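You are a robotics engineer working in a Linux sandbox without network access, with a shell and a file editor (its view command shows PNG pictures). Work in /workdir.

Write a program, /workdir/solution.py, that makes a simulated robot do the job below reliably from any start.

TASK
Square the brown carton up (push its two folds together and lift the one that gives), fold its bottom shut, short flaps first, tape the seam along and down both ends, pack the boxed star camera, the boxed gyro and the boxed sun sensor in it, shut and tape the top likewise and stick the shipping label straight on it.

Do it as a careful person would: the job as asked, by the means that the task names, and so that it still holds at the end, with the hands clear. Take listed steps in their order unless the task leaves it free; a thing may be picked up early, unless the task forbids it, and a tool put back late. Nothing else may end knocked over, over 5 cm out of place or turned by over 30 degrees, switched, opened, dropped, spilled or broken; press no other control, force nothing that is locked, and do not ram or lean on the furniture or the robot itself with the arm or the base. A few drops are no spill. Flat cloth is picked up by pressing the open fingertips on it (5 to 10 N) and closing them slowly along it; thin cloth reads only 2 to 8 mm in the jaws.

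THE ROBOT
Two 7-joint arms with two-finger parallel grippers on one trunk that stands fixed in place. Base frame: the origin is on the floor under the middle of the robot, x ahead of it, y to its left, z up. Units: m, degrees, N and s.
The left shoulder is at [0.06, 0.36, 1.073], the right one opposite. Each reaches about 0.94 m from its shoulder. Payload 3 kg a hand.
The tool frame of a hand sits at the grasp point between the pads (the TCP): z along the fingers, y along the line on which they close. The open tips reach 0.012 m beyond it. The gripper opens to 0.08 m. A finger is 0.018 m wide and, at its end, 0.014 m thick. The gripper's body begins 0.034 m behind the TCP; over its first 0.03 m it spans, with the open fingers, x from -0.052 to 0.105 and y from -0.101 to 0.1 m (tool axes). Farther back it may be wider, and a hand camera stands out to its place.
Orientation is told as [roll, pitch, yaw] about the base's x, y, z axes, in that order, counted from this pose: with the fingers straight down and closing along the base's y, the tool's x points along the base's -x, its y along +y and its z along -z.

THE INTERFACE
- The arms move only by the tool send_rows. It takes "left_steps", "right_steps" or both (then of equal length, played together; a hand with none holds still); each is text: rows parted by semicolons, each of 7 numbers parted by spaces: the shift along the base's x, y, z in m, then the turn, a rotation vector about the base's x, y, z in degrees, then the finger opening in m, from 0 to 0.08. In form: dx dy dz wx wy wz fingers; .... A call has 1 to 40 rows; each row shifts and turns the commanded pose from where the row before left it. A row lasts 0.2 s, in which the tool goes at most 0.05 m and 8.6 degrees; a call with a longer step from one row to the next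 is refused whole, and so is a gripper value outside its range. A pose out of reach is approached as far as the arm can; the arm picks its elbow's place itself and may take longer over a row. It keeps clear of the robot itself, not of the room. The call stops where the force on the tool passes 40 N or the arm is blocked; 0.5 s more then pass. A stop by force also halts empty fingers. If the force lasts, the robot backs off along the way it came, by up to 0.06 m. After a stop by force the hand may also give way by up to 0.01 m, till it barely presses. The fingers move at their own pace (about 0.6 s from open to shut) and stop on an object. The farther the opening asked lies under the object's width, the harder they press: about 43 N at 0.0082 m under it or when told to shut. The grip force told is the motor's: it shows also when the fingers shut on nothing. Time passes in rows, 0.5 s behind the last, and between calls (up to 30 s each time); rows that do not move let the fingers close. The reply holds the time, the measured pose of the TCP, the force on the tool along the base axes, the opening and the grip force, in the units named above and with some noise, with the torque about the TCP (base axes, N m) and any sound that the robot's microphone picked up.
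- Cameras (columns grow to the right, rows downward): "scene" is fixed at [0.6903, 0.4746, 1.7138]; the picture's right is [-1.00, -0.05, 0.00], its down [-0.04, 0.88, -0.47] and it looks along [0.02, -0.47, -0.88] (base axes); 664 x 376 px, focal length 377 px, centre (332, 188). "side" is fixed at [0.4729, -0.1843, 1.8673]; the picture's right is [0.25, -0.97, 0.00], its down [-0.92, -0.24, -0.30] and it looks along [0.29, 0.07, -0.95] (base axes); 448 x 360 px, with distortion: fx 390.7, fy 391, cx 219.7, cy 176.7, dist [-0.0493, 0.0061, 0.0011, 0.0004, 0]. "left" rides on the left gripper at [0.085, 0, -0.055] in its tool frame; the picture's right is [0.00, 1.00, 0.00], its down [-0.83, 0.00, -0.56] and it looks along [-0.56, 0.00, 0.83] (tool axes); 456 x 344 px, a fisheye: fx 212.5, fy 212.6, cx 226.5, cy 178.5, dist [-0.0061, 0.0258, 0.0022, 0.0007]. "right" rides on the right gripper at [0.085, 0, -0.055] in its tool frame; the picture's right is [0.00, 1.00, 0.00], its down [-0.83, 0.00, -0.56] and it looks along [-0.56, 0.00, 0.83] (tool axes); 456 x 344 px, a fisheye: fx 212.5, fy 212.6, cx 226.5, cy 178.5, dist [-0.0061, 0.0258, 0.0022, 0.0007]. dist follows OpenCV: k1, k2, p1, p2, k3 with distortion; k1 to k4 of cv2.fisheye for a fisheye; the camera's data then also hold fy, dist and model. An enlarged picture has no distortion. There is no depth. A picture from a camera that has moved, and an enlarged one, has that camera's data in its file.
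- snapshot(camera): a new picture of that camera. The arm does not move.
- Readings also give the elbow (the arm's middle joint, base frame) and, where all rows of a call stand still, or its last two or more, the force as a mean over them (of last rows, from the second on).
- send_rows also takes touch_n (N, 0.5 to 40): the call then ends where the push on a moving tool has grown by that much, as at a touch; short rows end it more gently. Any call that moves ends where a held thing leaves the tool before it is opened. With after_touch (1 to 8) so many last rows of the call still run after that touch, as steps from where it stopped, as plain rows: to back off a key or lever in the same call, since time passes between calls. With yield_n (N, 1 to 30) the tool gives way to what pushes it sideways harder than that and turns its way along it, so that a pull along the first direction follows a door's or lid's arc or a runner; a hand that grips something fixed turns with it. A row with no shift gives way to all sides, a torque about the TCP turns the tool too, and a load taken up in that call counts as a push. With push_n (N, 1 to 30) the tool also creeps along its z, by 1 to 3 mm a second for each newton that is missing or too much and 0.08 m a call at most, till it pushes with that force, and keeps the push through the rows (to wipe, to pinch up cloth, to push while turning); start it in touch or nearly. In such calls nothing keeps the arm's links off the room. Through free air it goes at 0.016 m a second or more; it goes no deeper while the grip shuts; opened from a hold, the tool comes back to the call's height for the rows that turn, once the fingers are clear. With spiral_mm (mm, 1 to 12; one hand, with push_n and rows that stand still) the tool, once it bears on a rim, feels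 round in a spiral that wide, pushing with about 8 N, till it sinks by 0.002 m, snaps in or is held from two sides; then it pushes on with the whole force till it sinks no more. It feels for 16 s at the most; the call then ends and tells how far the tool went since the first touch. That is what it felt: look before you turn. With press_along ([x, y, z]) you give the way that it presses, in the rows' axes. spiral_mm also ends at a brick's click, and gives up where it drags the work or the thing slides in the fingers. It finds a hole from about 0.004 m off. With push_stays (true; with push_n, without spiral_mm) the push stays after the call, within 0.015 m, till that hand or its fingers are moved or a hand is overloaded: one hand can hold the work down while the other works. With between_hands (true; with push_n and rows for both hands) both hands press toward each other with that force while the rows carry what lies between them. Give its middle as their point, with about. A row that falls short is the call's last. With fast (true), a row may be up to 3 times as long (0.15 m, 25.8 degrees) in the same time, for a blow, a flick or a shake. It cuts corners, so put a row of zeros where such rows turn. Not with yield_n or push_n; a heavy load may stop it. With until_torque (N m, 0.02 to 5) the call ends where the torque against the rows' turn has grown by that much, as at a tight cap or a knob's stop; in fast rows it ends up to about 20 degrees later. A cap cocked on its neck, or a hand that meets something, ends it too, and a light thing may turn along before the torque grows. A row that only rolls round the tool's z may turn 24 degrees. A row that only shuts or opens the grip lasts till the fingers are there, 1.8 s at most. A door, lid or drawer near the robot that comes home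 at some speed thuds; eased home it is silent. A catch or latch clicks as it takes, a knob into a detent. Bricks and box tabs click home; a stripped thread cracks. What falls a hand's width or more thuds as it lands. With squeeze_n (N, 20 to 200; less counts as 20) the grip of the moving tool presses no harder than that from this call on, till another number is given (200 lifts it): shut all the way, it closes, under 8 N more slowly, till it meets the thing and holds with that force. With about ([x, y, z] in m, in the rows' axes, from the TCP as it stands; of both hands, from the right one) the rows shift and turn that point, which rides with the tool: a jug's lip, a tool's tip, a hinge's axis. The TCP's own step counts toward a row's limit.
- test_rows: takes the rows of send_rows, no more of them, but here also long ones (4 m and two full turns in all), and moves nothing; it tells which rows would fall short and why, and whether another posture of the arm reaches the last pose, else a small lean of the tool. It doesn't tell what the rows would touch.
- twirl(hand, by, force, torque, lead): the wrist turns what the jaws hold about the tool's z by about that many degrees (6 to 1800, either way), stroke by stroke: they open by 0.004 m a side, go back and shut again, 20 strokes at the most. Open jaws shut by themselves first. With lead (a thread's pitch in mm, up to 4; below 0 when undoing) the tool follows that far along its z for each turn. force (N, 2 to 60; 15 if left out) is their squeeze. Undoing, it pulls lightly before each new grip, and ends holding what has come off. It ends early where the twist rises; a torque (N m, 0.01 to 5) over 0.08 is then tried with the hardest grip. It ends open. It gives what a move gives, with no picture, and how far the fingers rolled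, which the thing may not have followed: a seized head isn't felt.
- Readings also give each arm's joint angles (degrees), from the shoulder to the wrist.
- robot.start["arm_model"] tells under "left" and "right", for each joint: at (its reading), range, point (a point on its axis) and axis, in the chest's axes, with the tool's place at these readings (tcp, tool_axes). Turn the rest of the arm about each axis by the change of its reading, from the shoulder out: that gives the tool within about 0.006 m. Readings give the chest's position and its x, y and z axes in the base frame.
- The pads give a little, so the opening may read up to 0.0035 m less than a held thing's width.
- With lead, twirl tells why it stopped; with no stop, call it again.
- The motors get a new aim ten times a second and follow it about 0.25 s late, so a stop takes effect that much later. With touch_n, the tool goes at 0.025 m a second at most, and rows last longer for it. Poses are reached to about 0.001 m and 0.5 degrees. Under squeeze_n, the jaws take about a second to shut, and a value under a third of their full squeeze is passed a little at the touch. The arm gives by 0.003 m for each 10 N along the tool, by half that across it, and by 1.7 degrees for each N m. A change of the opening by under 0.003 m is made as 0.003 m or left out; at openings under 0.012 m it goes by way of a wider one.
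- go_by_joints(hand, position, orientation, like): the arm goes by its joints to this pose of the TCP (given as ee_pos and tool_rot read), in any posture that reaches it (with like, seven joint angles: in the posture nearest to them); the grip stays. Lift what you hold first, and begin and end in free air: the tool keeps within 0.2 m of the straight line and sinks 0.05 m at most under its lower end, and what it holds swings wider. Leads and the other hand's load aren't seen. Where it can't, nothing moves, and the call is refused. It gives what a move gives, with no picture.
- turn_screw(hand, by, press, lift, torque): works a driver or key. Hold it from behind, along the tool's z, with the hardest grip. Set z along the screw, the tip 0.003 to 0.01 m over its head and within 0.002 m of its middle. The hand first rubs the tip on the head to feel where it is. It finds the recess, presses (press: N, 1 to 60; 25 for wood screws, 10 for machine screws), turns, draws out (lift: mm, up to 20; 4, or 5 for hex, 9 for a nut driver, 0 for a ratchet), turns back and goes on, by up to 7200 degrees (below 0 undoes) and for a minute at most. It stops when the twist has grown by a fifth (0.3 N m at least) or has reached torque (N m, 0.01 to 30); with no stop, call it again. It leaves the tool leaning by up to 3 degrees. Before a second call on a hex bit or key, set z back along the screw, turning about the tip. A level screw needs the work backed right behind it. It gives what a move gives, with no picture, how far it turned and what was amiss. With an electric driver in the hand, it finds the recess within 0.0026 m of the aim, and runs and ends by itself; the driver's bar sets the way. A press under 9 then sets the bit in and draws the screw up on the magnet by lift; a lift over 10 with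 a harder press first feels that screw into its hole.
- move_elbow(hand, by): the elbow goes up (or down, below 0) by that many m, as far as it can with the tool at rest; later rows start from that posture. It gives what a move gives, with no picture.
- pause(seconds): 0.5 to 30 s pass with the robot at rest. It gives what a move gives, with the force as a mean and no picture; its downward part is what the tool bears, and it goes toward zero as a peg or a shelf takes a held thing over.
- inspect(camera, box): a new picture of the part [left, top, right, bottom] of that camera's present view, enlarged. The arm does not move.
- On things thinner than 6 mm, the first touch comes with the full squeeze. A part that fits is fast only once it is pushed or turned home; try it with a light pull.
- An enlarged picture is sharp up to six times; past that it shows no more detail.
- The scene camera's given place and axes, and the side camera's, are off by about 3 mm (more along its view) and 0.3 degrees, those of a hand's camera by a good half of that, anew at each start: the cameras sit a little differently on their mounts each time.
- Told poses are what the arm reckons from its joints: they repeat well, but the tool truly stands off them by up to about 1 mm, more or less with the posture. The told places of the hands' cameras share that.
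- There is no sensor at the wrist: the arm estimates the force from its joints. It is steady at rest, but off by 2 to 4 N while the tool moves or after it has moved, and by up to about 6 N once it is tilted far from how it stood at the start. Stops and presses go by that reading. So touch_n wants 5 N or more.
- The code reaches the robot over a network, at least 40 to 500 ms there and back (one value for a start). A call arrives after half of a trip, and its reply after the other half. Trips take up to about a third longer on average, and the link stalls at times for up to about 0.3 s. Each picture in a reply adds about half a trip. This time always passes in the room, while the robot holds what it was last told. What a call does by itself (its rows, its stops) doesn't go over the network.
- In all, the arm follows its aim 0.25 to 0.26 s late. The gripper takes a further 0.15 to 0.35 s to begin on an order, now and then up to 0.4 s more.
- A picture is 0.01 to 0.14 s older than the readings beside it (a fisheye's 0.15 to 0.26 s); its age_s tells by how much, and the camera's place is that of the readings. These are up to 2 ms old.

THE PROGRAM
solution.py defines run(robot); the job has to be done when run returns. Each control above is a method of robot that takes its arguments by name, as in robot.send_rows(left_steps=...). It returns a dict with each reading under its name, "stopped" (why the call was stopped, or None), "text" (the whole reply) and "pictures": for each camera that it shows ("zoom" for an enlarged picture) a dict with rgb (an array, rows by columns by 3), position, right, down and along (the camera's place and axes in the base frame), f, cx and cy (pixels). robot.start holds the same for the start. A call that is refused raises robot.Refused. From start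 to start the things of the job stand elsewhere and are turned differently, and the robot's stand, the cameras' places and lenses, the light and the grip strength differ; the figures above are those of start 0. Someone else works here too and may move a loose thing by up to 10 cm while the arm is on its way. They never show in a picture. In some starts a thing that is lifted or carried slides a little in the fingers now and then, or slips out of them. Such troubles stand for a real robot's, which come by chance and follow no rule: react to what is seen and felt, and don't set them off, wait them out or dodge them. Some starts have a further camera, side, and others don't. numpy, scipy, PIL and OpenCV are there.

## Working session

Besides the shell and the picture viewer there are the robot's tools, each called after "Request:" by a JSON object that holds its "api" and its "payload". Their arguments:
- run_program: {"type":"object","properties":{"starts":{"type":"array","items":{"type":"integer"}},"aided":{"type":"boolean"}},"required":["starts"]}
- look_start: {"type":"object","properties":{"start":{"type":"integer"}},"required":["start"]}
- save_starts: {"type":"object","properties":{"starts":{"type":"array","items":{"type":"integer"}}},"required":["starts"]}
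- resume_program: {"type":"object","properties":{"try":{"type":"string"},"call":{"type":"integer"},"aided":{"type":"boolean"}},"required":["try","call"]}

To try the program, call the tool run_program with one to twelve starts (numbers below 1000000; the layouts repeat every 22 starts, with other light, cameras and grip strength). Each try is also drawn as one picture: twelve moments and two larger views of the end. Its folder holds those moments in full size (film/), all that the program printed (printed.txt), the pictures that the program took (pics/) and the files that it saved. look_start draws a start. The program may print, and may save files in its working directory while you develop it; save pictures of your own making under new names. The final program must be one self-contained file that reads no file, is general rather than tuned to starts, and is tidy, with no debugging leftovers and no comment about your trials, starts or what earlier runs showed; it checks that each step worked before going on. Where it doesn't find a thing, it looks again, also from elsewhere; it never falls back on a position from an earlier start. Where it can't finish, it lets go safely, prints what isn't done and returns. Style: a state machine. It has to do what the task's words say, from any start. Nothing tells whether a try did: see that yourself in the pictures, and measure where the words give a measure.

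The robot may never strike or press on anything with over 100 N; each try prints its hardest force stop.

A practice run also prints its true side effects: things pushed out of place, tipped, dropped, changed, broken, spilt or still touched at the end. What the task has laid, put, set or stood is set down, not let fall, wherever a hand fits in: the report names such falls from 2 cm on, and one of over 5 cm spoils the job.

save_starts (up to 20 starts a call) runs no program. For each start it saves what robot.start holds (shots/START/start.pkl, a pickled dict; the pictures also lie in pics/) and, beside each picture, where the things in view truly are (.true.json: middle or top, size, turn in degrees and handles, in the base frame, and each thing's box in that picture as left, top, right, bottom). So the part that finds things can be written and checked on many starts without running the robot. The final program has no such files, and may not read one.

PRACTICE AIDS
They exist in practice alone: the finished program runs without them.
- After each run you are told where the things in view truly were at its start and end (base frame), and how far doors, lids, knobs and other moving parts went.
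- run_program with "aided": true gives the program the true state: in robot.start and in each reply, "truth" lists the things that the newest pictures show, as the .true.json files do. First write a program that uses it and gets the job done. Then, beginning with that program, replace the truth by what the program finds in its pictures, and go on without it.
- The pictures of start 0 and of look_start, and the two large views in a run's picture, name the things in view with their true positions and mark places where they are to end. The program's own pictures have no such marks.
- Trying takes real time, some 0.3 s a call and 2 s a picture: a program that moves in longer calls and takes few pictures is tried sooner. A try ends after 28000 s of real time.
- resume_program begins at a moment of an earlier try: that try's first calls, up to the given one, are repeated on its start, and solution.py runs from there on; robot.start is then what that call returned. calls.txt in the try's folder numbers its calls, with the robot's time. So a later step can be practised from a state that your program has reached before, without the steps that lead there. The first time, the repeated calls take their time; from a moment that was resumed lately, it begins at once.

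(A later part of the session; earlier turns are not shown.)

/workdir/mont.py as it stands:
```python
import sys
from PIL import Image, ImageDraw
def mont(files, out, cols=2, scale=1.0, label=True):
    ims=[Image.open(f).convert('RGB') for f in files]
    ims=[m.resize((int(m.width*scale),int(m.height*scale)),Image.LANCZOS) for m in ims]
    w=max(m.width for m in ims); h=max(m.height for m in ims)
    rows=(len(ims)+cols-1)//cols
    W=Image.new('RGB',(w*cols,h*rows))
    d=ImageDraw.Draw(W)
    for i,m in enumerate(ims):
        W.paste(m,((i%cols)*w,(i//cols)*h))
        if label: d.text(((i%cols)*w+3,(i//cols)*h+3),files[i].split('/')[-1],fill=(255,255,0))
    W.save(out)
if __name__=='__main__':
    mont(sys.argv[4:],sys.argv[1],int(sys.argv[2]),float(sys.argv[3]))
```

```bash
cd /workdir && cat src/3_things.py; cat pt.py
```

```text
# ---------------------------------------------------------------- the things on the table

Box = namedtuple("Box", "colour size")
BOXES = {"gyro": Box("blue", vec(0.075, 0.052, 0.04)), "sun sensor": Box("yellow", vec(0.07, 0.045, 0.032)),
         "star camera": Box("green", vec(0.095, 0.052, 0.042))}
HALF_LENGTH, HALF_WIDTH, CARD, FLAP = 0.11, 0.075, 0.0035, 0.075
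HALF_TUBE = 0.1265
RIM = {"bottom": TABLE + 0.1735, "top": TABLE + 0.0995}
FEEDER_TOP = TABLE + 0.075
GUN_HUB = vec(0.036, 0.0085, 0)
LOOSE_THINGS = ("tape gun", "label feeder", *BOXES)
CIRCLE = np.array([vec(cos(a), sin(a), 0) for a in range(0, 360, 15)])


def placed(x, height=TABLE):
    """Origin and axes of a thing whose parameters begin with x, y and turn."""
    return vec(x[0], x[1], height), rot_z(x[2])


def box_blocks(name, x):
    size = BOXES[name].size
    return [block(*placed(x, x[3]), size * (-0.5, -0.5, 0), size * (0.5, 0.5, 1))]


def box_shape(name, x):
    return [(BOXES[name].colour, corners(box_blocks(name, x)[0]))]


def gun_blocks(x):
    return [block(*placed(x), (-0.153, -0.028, 0.013), (-0.026, -0.006, 0.045)),
            block(*placed(x), (-0.002, -0.046, 0), (0.074, 0.063, 0.056)),
            block(*placed(x), (-0.018, -0.03, 0), (0.09, 0.047, 0.056)),
            block(*placed(x), (-0.04, -0.063, 0), (0.154, -0.005, 0.056))]


def gun_shape(x):
    origin, M = placed(x)
    hub = origin + M @ GUN_HUB
    roll = np.vstack([hub + CIRCLE * 0.054 + UP * z for z in (0.005, 0.053)])
    return [("red", corners(gun_blocks(x)[0])), (None, roll), ("red", hub + CIRCLE * 0.037 + UP * 0.056)]


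def label_parts(origin, M, colour=None):
    """The label, with its barcode end toward -x of these axes."""
    return [(colour, corners(block(origin, M, (-0.057, -0.038, 0), (0.057, 0.038, 0)))),
            ("red", corners(block(origin, M, (-0.0115, -0.0335, 0), (0.0045, 0.0335, 0))))]


def feeder_blocks(x):
    return [block(*placed(x), (-0.03, -0.06, 0), (0.085, 0.06, 0.074)),
            block(*placed(x), (-0.057, -0.038, 0.07), (0, 0.038, 0.075))]


def feeder_shape(x):
    return [("dark", corners(feeder_blocks(x)[0]))] + label_parts(*placed(x, FEEDER_TOP))


def leaflet_plane(x):
    origin, M = placed(x, TABLE + 0.133)
    return origin, M @ rot_y(36)


def leaflet_blocks(x):
    return [block(*leaflet_plane(x), (-0.005, -0.21, -0.165), (0.01, 0.21, 0.165))]


def leaflet_shape(x):
    return [("card", corners(block(*leaflet_plane(x), (0, low, -0.148), (0, high, -0.078))))
            for low, high in ((0.06, 0.145), (-0.153, -0.052))]


def tube_ring(x):
    """The four folds of the carton lying on a long wall (middle x[:2]), opened from flat by the angle x[3]."""
    origin, M = placed(x)
    half = M[:, 1] * (HALF_LENGTH + CARD * sin(x[3]))
    rise = 2 * HALF_WIDTH * (UP * sin(x[3]) - M[:, 1] * cos(x[3])) + UP * 2 * CARD
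    return np.array([origin - half, origin + half, origin + half + rise, origin - half + rise])


def tube_shape(x):
    ring, along = tube_ring(x), rot_z(x[2])[:, 0] * HALF_TUBE
    return [("card", np.vstack([ring[[i - 1, i]] + along, ring[[i - 1, i]] - along])) for i in range(4)]


def tube_blocks(x):
    origin, M = placed(x)
    ring = (tube_ring(x) - origin) @ M
    return [block(origin, M, ring.min(0) - (HALF_TUBE, 0, 0), ring.max(0) + (HALF_TUBE, 0, 0))]


def on_end_blocks(x):
    """The carton standing on a short wall (walls' middle x[:2]), its open end toward -x of its axes."""
    return [block(*placed(x), (-HALF_TUBE, -HALF_WIDTH - CARD, 0), (0.058, HALF_WIDTH + CARD, 2 * (HALF_LENGTH + CARD)))]


def on_end_shape(x):
    return [("card", corners(on_end_blocks(x)[0]))]


def standing_shape(end, x):
    """The carton with this end up. x: middle, turn, shear, and how far the short and the long flaps lean in.

    The seam runs along y of its axes; of each pair of flaps, the one on the positive side comes first.
    """
    rim, M = placed(x, RIM[end])
    seam, across = M[:, 1], rot_z(x[2] + x[3])[:, 0]
    ring = np.array([i * (HALF_LENGTH + CARD) * seam + j * (HALF_WIDTH + CARD) * across for i in (-1, 1) for j in (-1, 1)])
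    parts = [np.vstack([ring + rim + UP * CARD, ring + placed(x)[0]])]
    for lean, side in zip(x[4:6], (1, -1)):
        edge = rim + side * (HALF_LENGTH + CARD / 2) * seam + np.outer((-1, 1), across * HALF_WIDTH)
        parts.append(np.vstack([edge, edge + FLAP * (UP * cos(lean) - side * seam * sin(lean))]))
    for lean, side in zip(x[6:8], (1, -1)):
        edge = rim + UP * CARD + side * (HALF_WIDTH + CARD / 2) * across + np.outer((-1, 1), seam * HALF_LENGTH)
        parts.append(np.vstack([edge, edge + FLAP * (UP * cos(lean) - side * M[:, 0] * sin(lean))]))
    return [("card", points) for points in parts]


def standing_blocks(end, x):
    origin, M = placed(x)
    parts = [(points - origin) @ M for _, points in standing_shape(end, x)]
    return [block(origin, M, points.min(0), points.max(0)) for points in parts]


Model = namedtuple("Model", "shape blocks steps")
MODELS = {"tape gun": Model(gun_shape, gun_blocks, (0.01, 0.01, 6)),
          "label feeder": Model(feeder_shape, feeder_blocks, (0.008, 0.008, 8)),
          "leaflet": Model(leaflet_shape, leaflet_blocks, (0.01, 0.02, 5)),
          **{name: Model(partial(box_shape, name), partial(box_blocks, name), (0.01, 0.01, 15, 0)) for name in BOXES},
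          "flat": Model(tube_shape, tube_blocks, (0.015, 0.015, 6, 0)),
          "lying": Model(tube_shape, tube_blocks, (0.01, 0.01, 4, 8)),
          "on end": Model(on_end_shape, on_end_blocks, (0.01, 0.01, 4)),
          **{end: Model(partial(standing_shape, end), partial(standing_blocks, end), (0.008, 0.008, 4, 2, 12, 12, 12, 12))
             for end in RIM}}


def first_guesses(name, pictures, hidden):
    """For each place where the thing's colour shows, some parameters to start a fit from."""
    def spots(colour, height, *areas):
        return distinct([spot for p in pictures for spot in p.spots(colour, height, *areas, hidden=hidden)[:3]])

    if name in BOXES:
        colour, size = BOXES[name]
        return [[(*spot, turn, TABLE) for turn in (0, 45, 90, 135)] for spot in spots(colour, size[2] * 0.8, 6e-4)]
    if name == "tape gun":
        return [[(*(spot - rot_z(turn)[:2] @ GUN_HUB), turn) for turn in range(-180, 180, 30)]
                for spot in spots("red", 0.05, 2.5e-3)]
    if name == "label feeder":
        return [[(*spot, turn) for turn in range(-180, 180, 45)] for spot in spots("red", FEEDER_TOP - TABLE, 3e-4, 2e-3)]
    if name == "leaflet":
        return [[(*(spot + (0.067, side)), 0)] for spot in spots("card", 0.04, 2e-3, 0.012) for side in (0.1, -0.1)]
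    return [[(*(spot + 0.075 * rot_z(turn)[:2, 1]), turn, 2) for turn in (0, -30, 30)] for spot in spots("card", 0.01, 0.03)]


def find(name, pictures, hidden=(), decoys=(), near=None):
    """Parameters of the thing, or of the carton in this form, from a fit near a place or anywhere; None if unseen."""
    groups = first_guesses(name, pictures, hidden) if near is None else [near]
    fits = [fit(pictures, MODELS[name].shape, guesses, MODELS[name].steps, hidden, decoys) for guesses in groups]
    if name == "leaflet":
        return best_fit([f for f in fits if f.x[0] > 0.9 and abs(f.x[2]) < 40], 0.5, 0.2)
    return best_fit(fits, 0.7 if name in LOOSE_THINGS else 0.9)


def distinct(spots, apart=0.04):
    kept = []
    for spot in spots:
        if all(np.linalg.norm(spot - other) > apart for other in kept):
            kept.append(spot)
    return kept


def best_fit(fits, match, seen=0.4):
    """Parameters of the best of the fits that explain the pictures well enough, or None."""
    good = [f for f in fits if f.match > match and f.seen > seen]
    return max(good, key=lambda f: f.match * f.seen).x if good else None


def taped_shares(pictures, top, M):
    """How much of the far end, the seam and the near end looks warmer than the card beside it, as tape does."""
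    across, seam = M[:, 0], M[:, 1]
    ends = [(top + seam * side * (HALF_LENGTH + CARD) - np.outer(np.linspace(0.01, 0.04, 12), UP), seam * side)
            for side in (-1, 1)]
    shares = []
    for line, normal in (ends[0], (top + np.outer(np.linspace(-0.1, 0.1, 40), seam), UP), ends[1]):
        taped = np.zeros(len(line), bool)
        for p in pictures:
            if unit(p.eye - line[0]) @ normal > 0.2:
                warmth = p.sample(p.maps["warmth"], line + across * vec(-0.055, 0.055, -0.01, 0.01)[:, None, None])
                taped |= warmth[2:].min(0) > warmth[:2].mean(0) + 0.06
        shares.append(taped.mean())
    return shares
"""offline perception helpers"""
import json,pickle,time,sys
import job; from job import *
from PIL import Image
np.set_printoptions(precision=4,suppress=True,linewidth=200)
def data(path):
    p=json.load(open(path+'.json')); p['rgb']=np.array(Image.open(path+'.png').convert('RGB')); return p
def pose_of(L,h): return Pose(np.array(L[h+'_ee_pos']),Rotation.from_euler('xyz',L[h+'_tool_rot'],degrees=True).as_matrix()@FINGERS_DOWN,L[h+'_grip_width'])
def overlay(pic,parts,k=2,im=None,col=(255,0,255)):
    if im is None: im=cv2.resize(pic.rgb.clip(0,255).astype(np.uint8),None,fx=k,fy=k,interpolation=cv2.INTER_CUBIC)
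    for c,P in parts:
        from scipy.spatial import ConvexHull
        Q=np.vstack([P[i]*(1-t)+P[j]*t for i in range(len(P)) for j in range(i) for t in (0,.25,.5,.75,1)]) if len(P)<=8 else P
        uv=((pic.project(Q)+0.5)*k-0.5); h=cv2.convexHull(np.rint(uv*16).astype(np.int32))
        cv2.polylines(im,[h],True,col,1,cv2.LINE_AA,shift=4)
    return im
```

```bash
cd /workdir && python3 mont.py v/a.png 2 1.5 runs/049_start0/pics/562_left.png runs/049_start0/pics/571_left.png runs/049_start0/pics/572_right.png runs/049_start0/pics/574_left.png; cat runs/049_start0/pics/562_left.json | head -c 900; python3 -c "
from PIL import Image
im=Image.open('/workdir/runs/049_start0/film/11_1113s.png'); print(im.size)"
```

```text
{"position": [0.5376, 0.016, 0.9564], "right": [0.7089, -0.2223, 0.6693], "down": [-0.3284, -0.944, 0.0342], "along": [0.6242, -0.244, -0.7422], "f": 212.5, "cx": 226.5, "cy": 178.5, "fy": 212.6, "dist": [-0.0061, 0.0258, 0.0022, 0.0007], "model": "fisheye", "age_s": 0.156}(640, 400)
```

View /workdir/v/a.png

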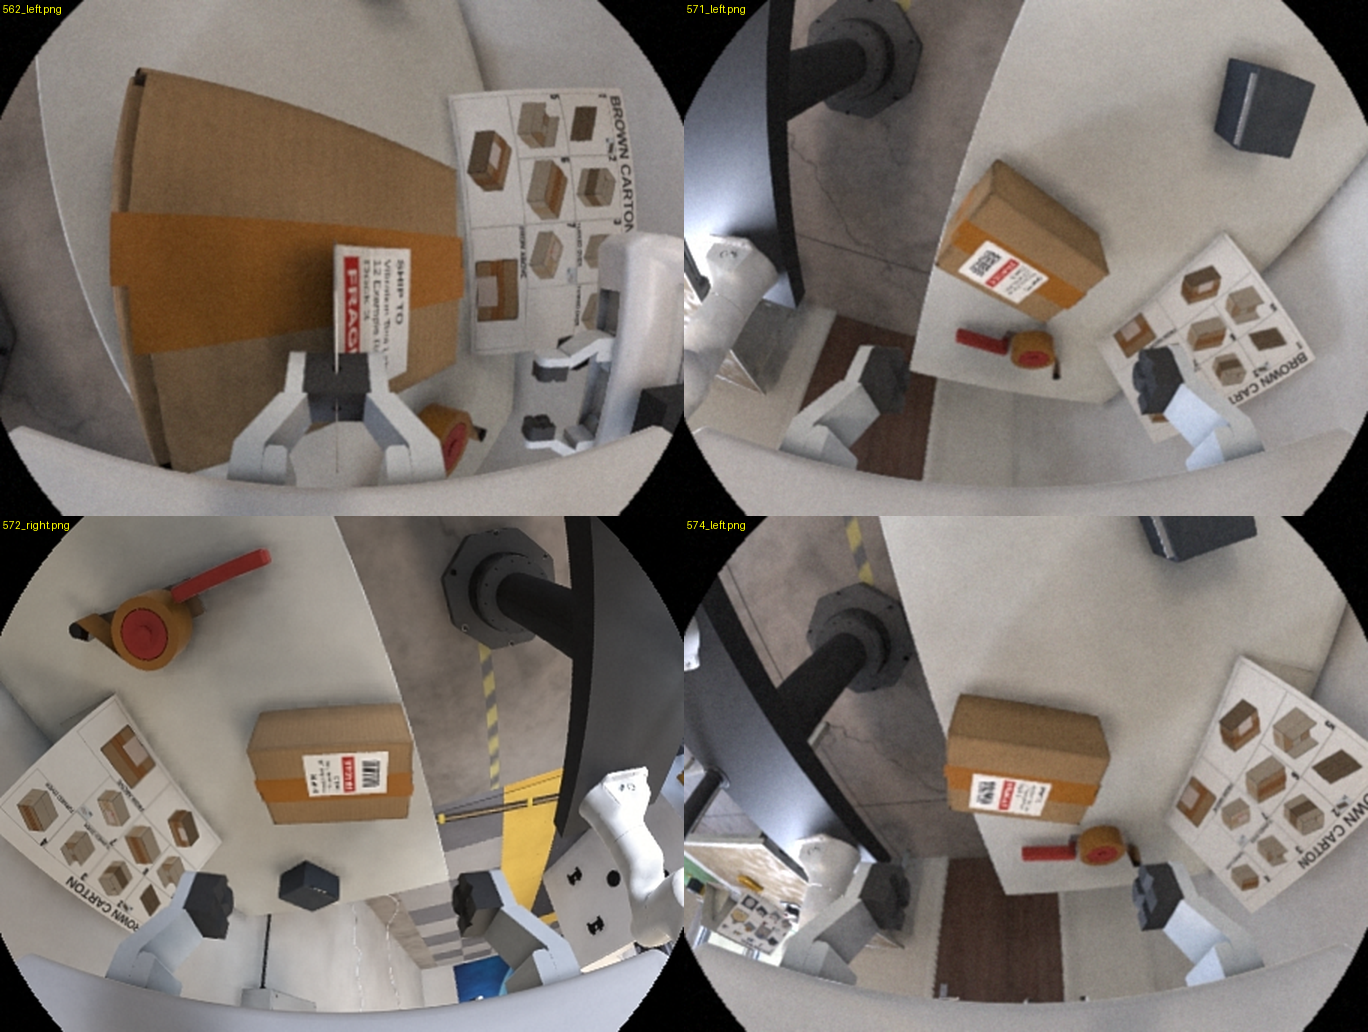

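```bash
cd /workdir && sed -n '1,/def pinching/p' src/5_paths.py | head -200; grep -n "def slipped" -A12 src/1_base.py; grep -n "def making_up_for" -A8 src/*.py; grep -n "def axes_from" -A8 src/1_base.py
```

```text
# ---------------------------------------------------------------- how the hands work the carton

WORK_X = 0.66
PACKING_PLACE = vec(0.625, 0, 0)
TAPE_X, TAPE_TURN = 0.643, 72
SHUT = 0.0075
FLOOR = TABLE + 0.005
LABEL_PLACE = vec(-0.03, 0.015, 0)
LABEL_HEIGHT = RIM["top"] + 0.006
GUN_GRIP = vec(-0.037, -0.0165, 0.029)
GUN_ROLLER = vec(-0.1795, -0.0335, 0)
TAPE_POSTURE = vec(-47, 54, 59, 88, 61, 52, 90)
PINCH_POSTURE = vec(-20, 50, 30, 100, -125, 50, 20)

Packing = namedtuple("Packing", "long_grip lean overhang across floor")
PACKING = {"gyro": Packing(False, 28, 0.025, 0.012, 0.0), "sun sensor": Packing(True, 28, 0.0, -0.032, 0.0),
           "star camera": Packing(False, 12, 0.008, 0.02, BOXES["gyro"].size[2])}


def touching(point, normal, R, grip, finger=0):
    """Pose in which the fingertips, or only the one on the given side, touch a face at this point."""
    tip = point + normal * (0.009 * abs(normal @ R[:, 0]) + 0.007 * abs(finger * normal @ R[:, 1]))
    return Pose(tip - R @ vec(0, finger * (grip / 2 + 0.007), 0.012), R, grip)


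def back_at(point, R, grip, depth=0.012):
    """Pose with the fingers' side that faces away from the camera at the point."""
    return Pose(point - R @ vec(-0.009, 0, depth), R, grip)


Squaring = namedtuple("Squaring", "opening roll left_tilt right_tilt squeeze lift slid")
SLIDING = [Squaring(2, 0, -22, 22, -0.008, 0, 0), Squaring(2, 0, -22, 22, 0.002, 0, 0), Squaring(2, 0, -22, 22, 0.002, 0, 1),
           Squaring(2, 0, -22, 22, -0.004, 0, 1), Squaring(2, 0, 10, 10, -0.004, 0, 1), Squaring(2, 0, 10, 10, 0.01, 0, 1)]
OPENING = [Squaring(*stage, 1) for stage in (
    (2, 0, 10, 10, 0.01, 0), (10, 0, 10, 10, 0.01, 0), (30, 0, 10, 15, 0.005, 0), (55, 2, 14, 20, 0.002, 0),
    (90, 15, 28, 20, 0, 0.005), (115, 32, 33, 13, 0, 0.01), (134, 48, 36, 3, 0, 0.01))]
EASING = OPENING[-1:] + [Squaring(*stage, 1) for stage in (
    (115, 30, 35, 13, 0, 0.003), (100, 14, 36, 20, 0, 0), (90, 8, 33, 20, 0, 0), (85, 8, 30, 20, -0.02, 0))]


def squaring_step(x, work_y, stage):
    """The hands on the two folds of the carton that lay at x: it slides, opens, and rolls over its right edge."""
    origin, M = placed(x[:3] + (vec(WORK_X, work_y, 0) - x[:3]) * stage.slid)
    left = M[:, 1]
    edge = origin + left * (0.1 * sin(stage.roll) ** 2 - HALF_LENGTH) + UP * (CARD + stage.lift)
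    low = edge + 2 * HALF_LENGTH * (left * cos(stage.roll) + UP * sin(stage.roll))
    rise = stage.opening - stage.roll
    high = edge + 2 * HALF_WIDTH * (UP * sin(rise) - left * cos(rise)) + UP * CARD
    push = unit(high - low) * stage.squeeze
    return {"left": back_at(low + push, leaning(left, -stage.left_tilt), 0.04),
            "right": back_at(high - push, leaning(-left, stage.right_tilt), 0.04, 0.004)}


def squaring_steps(x, work_y, stages, parts=4):
    return [squaring_step(x, work_y, Squaring(*between))
            for a, b in zip(stages, stages[1:]) for between in np.linspace(a, b, parts + 1)[1:]]


Tipping = namedtuple("Tipping", "half start end turn roll height")


def tipping(form, x, work_y):
    """How both hands, pressing on two walls, turn the carton that is in this form a quarter away from the robot."""
    if form == "lying":
        ring = tube_ring(x)
        return Tipping(HALF_LENGTH + CARD, ring.mean(0), vec(WORK_X, work_y, TABLE + 0.1255), x[2], 35, TABLE + 0.16)
    if form == "bottom":
        return Tipping(HALF_WIDTH + CARD, placed(x, TABLE + 0.126)[0], vec(WORK_X + 0.01, work_y, TABLE + 0.1135),
                       x[2] - 90, 30, TABLE + 0.185)
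    origin, M = placed(x, TABLE + 0.1135)
    return Tipping(HALF_WIDTH + CARD, origin - M[:, 0] * 0.025, vec(WORK_X + 0.01, work_y, TABLE + 0.079), x[2], 35,
                   TABLE + 0.175)


def tipping_step(tip, share, gap, height=None, lift=0.0):
    middle = tip.start + (tip.end - tip.start) * share
    middle[2] = (height or middle[2]) + lift
    M = rot_z(tip.turn * (1 - share)) @ rot_y(90 * share - tip.roll)
    return {hand: back_at(middle + M[:, 1] * side * (tip.half + gap), M @ leaning(LEFT * side, -45), 0.03)
            for hand, side in SIDE.items()}


def short_flap_step(rim, M, angle, radius, tilt, gap=0.0):
    """Each hand's inner finger on the outside of a short flap that leans in by the angle."""
    step = {}
    for hand, side in SIDE.items():
        out = M[:, 1] * side
        normal = out * cos(angle) + UP * sin(angle)
        point = rim + out * HALF_LENGTH + (UP * cos(angle) - out * sin(angle)) * radius + normal * (CARD + gap)
        step[hand] = touching(point, normal, axes_from(-UP * cos(tilt) - out * sin(tilt), M[:, 1]), OPEN, -side)
    return step


def long_flap_step(rim, M, angle, radius, tilt, gap=0.0, inside=False):
    """Each hand's fingertips on the outside or the inside of a long flap that leans in by the angle."""
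    step = {}
    for hand, side in SIDE.items():
        out = M[:, 0] * side
        normal = (out * cos(angle) + UP * sin(angle)) * (-1 if inside else 1)
        point = rim + UP * 0.004 + out * HALF_WIDTH + (UP * cos(angle) - out * sin(angle)) * radius
        point += normal * (gap if inside else gap + CARD)
        step[hand] = touching(point, normal, leaning(out, -tilt), 0.06 if inside else OPEN)
    return step


def shutting(top, M, angle, press=0.0):
    """One fingertip on each long flap near the seam's end, following their arcs so as not to shove the carton."""
    radius, seam = 0.05, M[:, 1]
    up = radius * cos(angle) + CARD * (sin(angle) - 1) - press
    opening = 2 * (HALF_WIDTH - radius * sin(angle) + CARD * cos(angle))
    return touching(top + seam * 0.075 + UP * up, UP, leaning(seam, -30), min(opening, OPEN))


def flap_pinch(rim, turn, short, angle, grip, back=0.0):
    """The fingers astride the middle of the short flap on the seam's positive end, or of the negative long flap."""
    out = rot_z(turn) @ (LEFT if short else -AHEAD)
    hinge = rim + (out * HALF_LENGTH if short else out * HALF_WIDTH + UP * 0.004)
    along, normal = UP * cos(angle) - out * sin(angle), out * cos(angle) + UP * sin(angle)
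    return Pose(hinge + normal * CARD / 2 + along * (0.065 + back), axes_from(-along, -normal if short else normal), grip)


def gun_grip(x, grip):
    origin, M = placed(x)
    return Pose(origin + M @ GUN_GRIP, leaning(-M[:, 0]), grip)


def taping_pose(top, M, along, up, angle):
    """The gun's roller at this place on the seam's plane, with the gun's nose swung forward by the angle."""
    nose, side = M[:, 1] * sin(angle) - UP * cos(angle), -M[:, 1] * cos(angle) - UP * sin(angle)
    R = np.column_stack([-nose, side, np.cross(-nose, side)])
    return Pose(top + M[:, 1] * along + UP * up - R @ GUN_ROLLER, R, 0.0)


def box_grip(name, x, toward, lean, overhang, grip):
    """The fingers on a box's sides near its top, with its middle behind them by the overhang."""
    return Pose(placed(x, x[3] + BOXES[name].size[2] - 0.006)[0] + toward * overhang, leaning(toward, lean), grip)


class BoxGrip(namedtuple("BoxGrip", "hand turn lean overhang roll")):
    """A way to hold a box: the hand's turn against the box's length, its lean, and its place along the box.

    A hand that is rolled toward one finger reaches farther.
    """

    def width(self, name):
        return BOXES[name].size[0 if self.turn % 180 else 1]

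    def pose(self, name, x):
        toward, opening = rot_z(x[2] + self.turn)[:, 0], min(self.width(name) + 0.022, OPEN)
        return rolled(box_grip(name, x, toward, self.lean, self.overhang, opening), self.roll)

    def way(self, name, x):
        """The poses on the way down to the box. Where it barely fits, one finger goes first and nudges it."""
        pose = self.pose(name, x)
        if pose.grip - self.width(name) > 0.008:
            return [shifted(pose, UP * 0.045), pose]
        across = pose.R[:, 1]
        first = shifted(rolled(pose, 11), UP * 0.018 - across * 0.003)
        return [shifted(first, UP * 0.03 - across * 0.005), shifted(first, across * -0.005), shifted(first, across * 0.005),
                shifted(pose, UP * 0.01 + across * 0.005), shifted(pose, across * 0.0025)]

    def unease(self, name):
        return abs(self.lean) / 30 + abs(self.overhang) * 40 + abs(self.roll) / 7 + 3 * (self.width(name) > 0.072)


def rolled(pose, angle):
    """The pose tipped so that the finger on the positive side is the higher one."""
    return Pose(pose.p, Rotation.from_rotvec(np.cross(pose.R[:, 1], UP) * angle, degrees=True).as_matrix() @ pose.R, pose.grip)


def packing_grips(name):
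    way = PACKING[name]
    return [BoxGrip(hand, turn + 90 * way.long_grip, way.lean, way.overhang, 0) for hand in HANDS for turn in (0, 180)]


def moving_grips(name):
    length, width, _ = BOXES[name].size
    spans = {0: length, 180: length, **({90: width, 270: width} if length < OPEN else {})}
    return [BoxGrip(hand, turn, lean, side * (span / 2 - 0.012), roll) for hand in HANDS for turn, span in spans.items()
            for lean in range(-50, 51, 10) for side in (-1, 0, 1) for roll in ((0,) if turn % 180 or lean else (0, -15, 15))]


def pinching(tip, ahead, pitch, grip):
101:def slipped(pose, slip):
102-    """Where the hand would be, had it gone along with a thing that slipped by (x, z, turn) between its pads."""
103-    return Pose(pose.p + pose.R @ vec(slip[0], 0, slip[1]), pose.R @ rot_y(slip[2]), pose.grip)
104-
105-
106-def making_up_for(pose, slip):
107-    R = pose.R @ rot_y(-slip[2])
108-    return Pose(pose.p - R @ vec(slip[0], 0, slip[1]), R, pose.grip)
109-
110-
111-def strides(a, b, length, angle):
112-    """How many strides of at most this length and angle lead from pose a to pose b."""
113-    turn = np.linalg.norm(rot_vector(b.R @ a.R.T))
src/1_base.py:106:def making_up_for(pose, slip):
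src/1_base.py-107-    R = pose.R @ rot_y(-slip[2])
src/1_base.py-108-    return Pose(pose.p - R @ vec(slip[0], 0, slip[1]), R, pose.grip)
src/1_base.py-109-
src/1_base.py-110-
src/1_base.py-111-def strides(a, b, length, angle):
src/1_base.py-112-    """How many strides of at most this length and angle lead from pose a to pose b."""
src/1_base.py-113-    turn = np.linalg.norm(rot_vector(b.R @ a.R.T))
src/1_base.py-114-    return max(1, int(np.ceil(max(np.linalg.norm(b.p - a.p) / length, turn / angle) - 1e-6)))
78:def axes_from(z, y):
79-    """Tool axes with the fingers along z, closing along y."""
80-    y = unit(y - z * (y @ z))
81-    return np.column_stack([np.cross(y, z), y, z])
82-
83-
84-def leaning(toward, lean=0):
85-    """Fingers down with the camera's side toward a level direction, then tilted so that this side comes up."""
86-    return rot_z(heading(toward) + 180) @ rot_y(lean) @ FINGERS_DOWN
```

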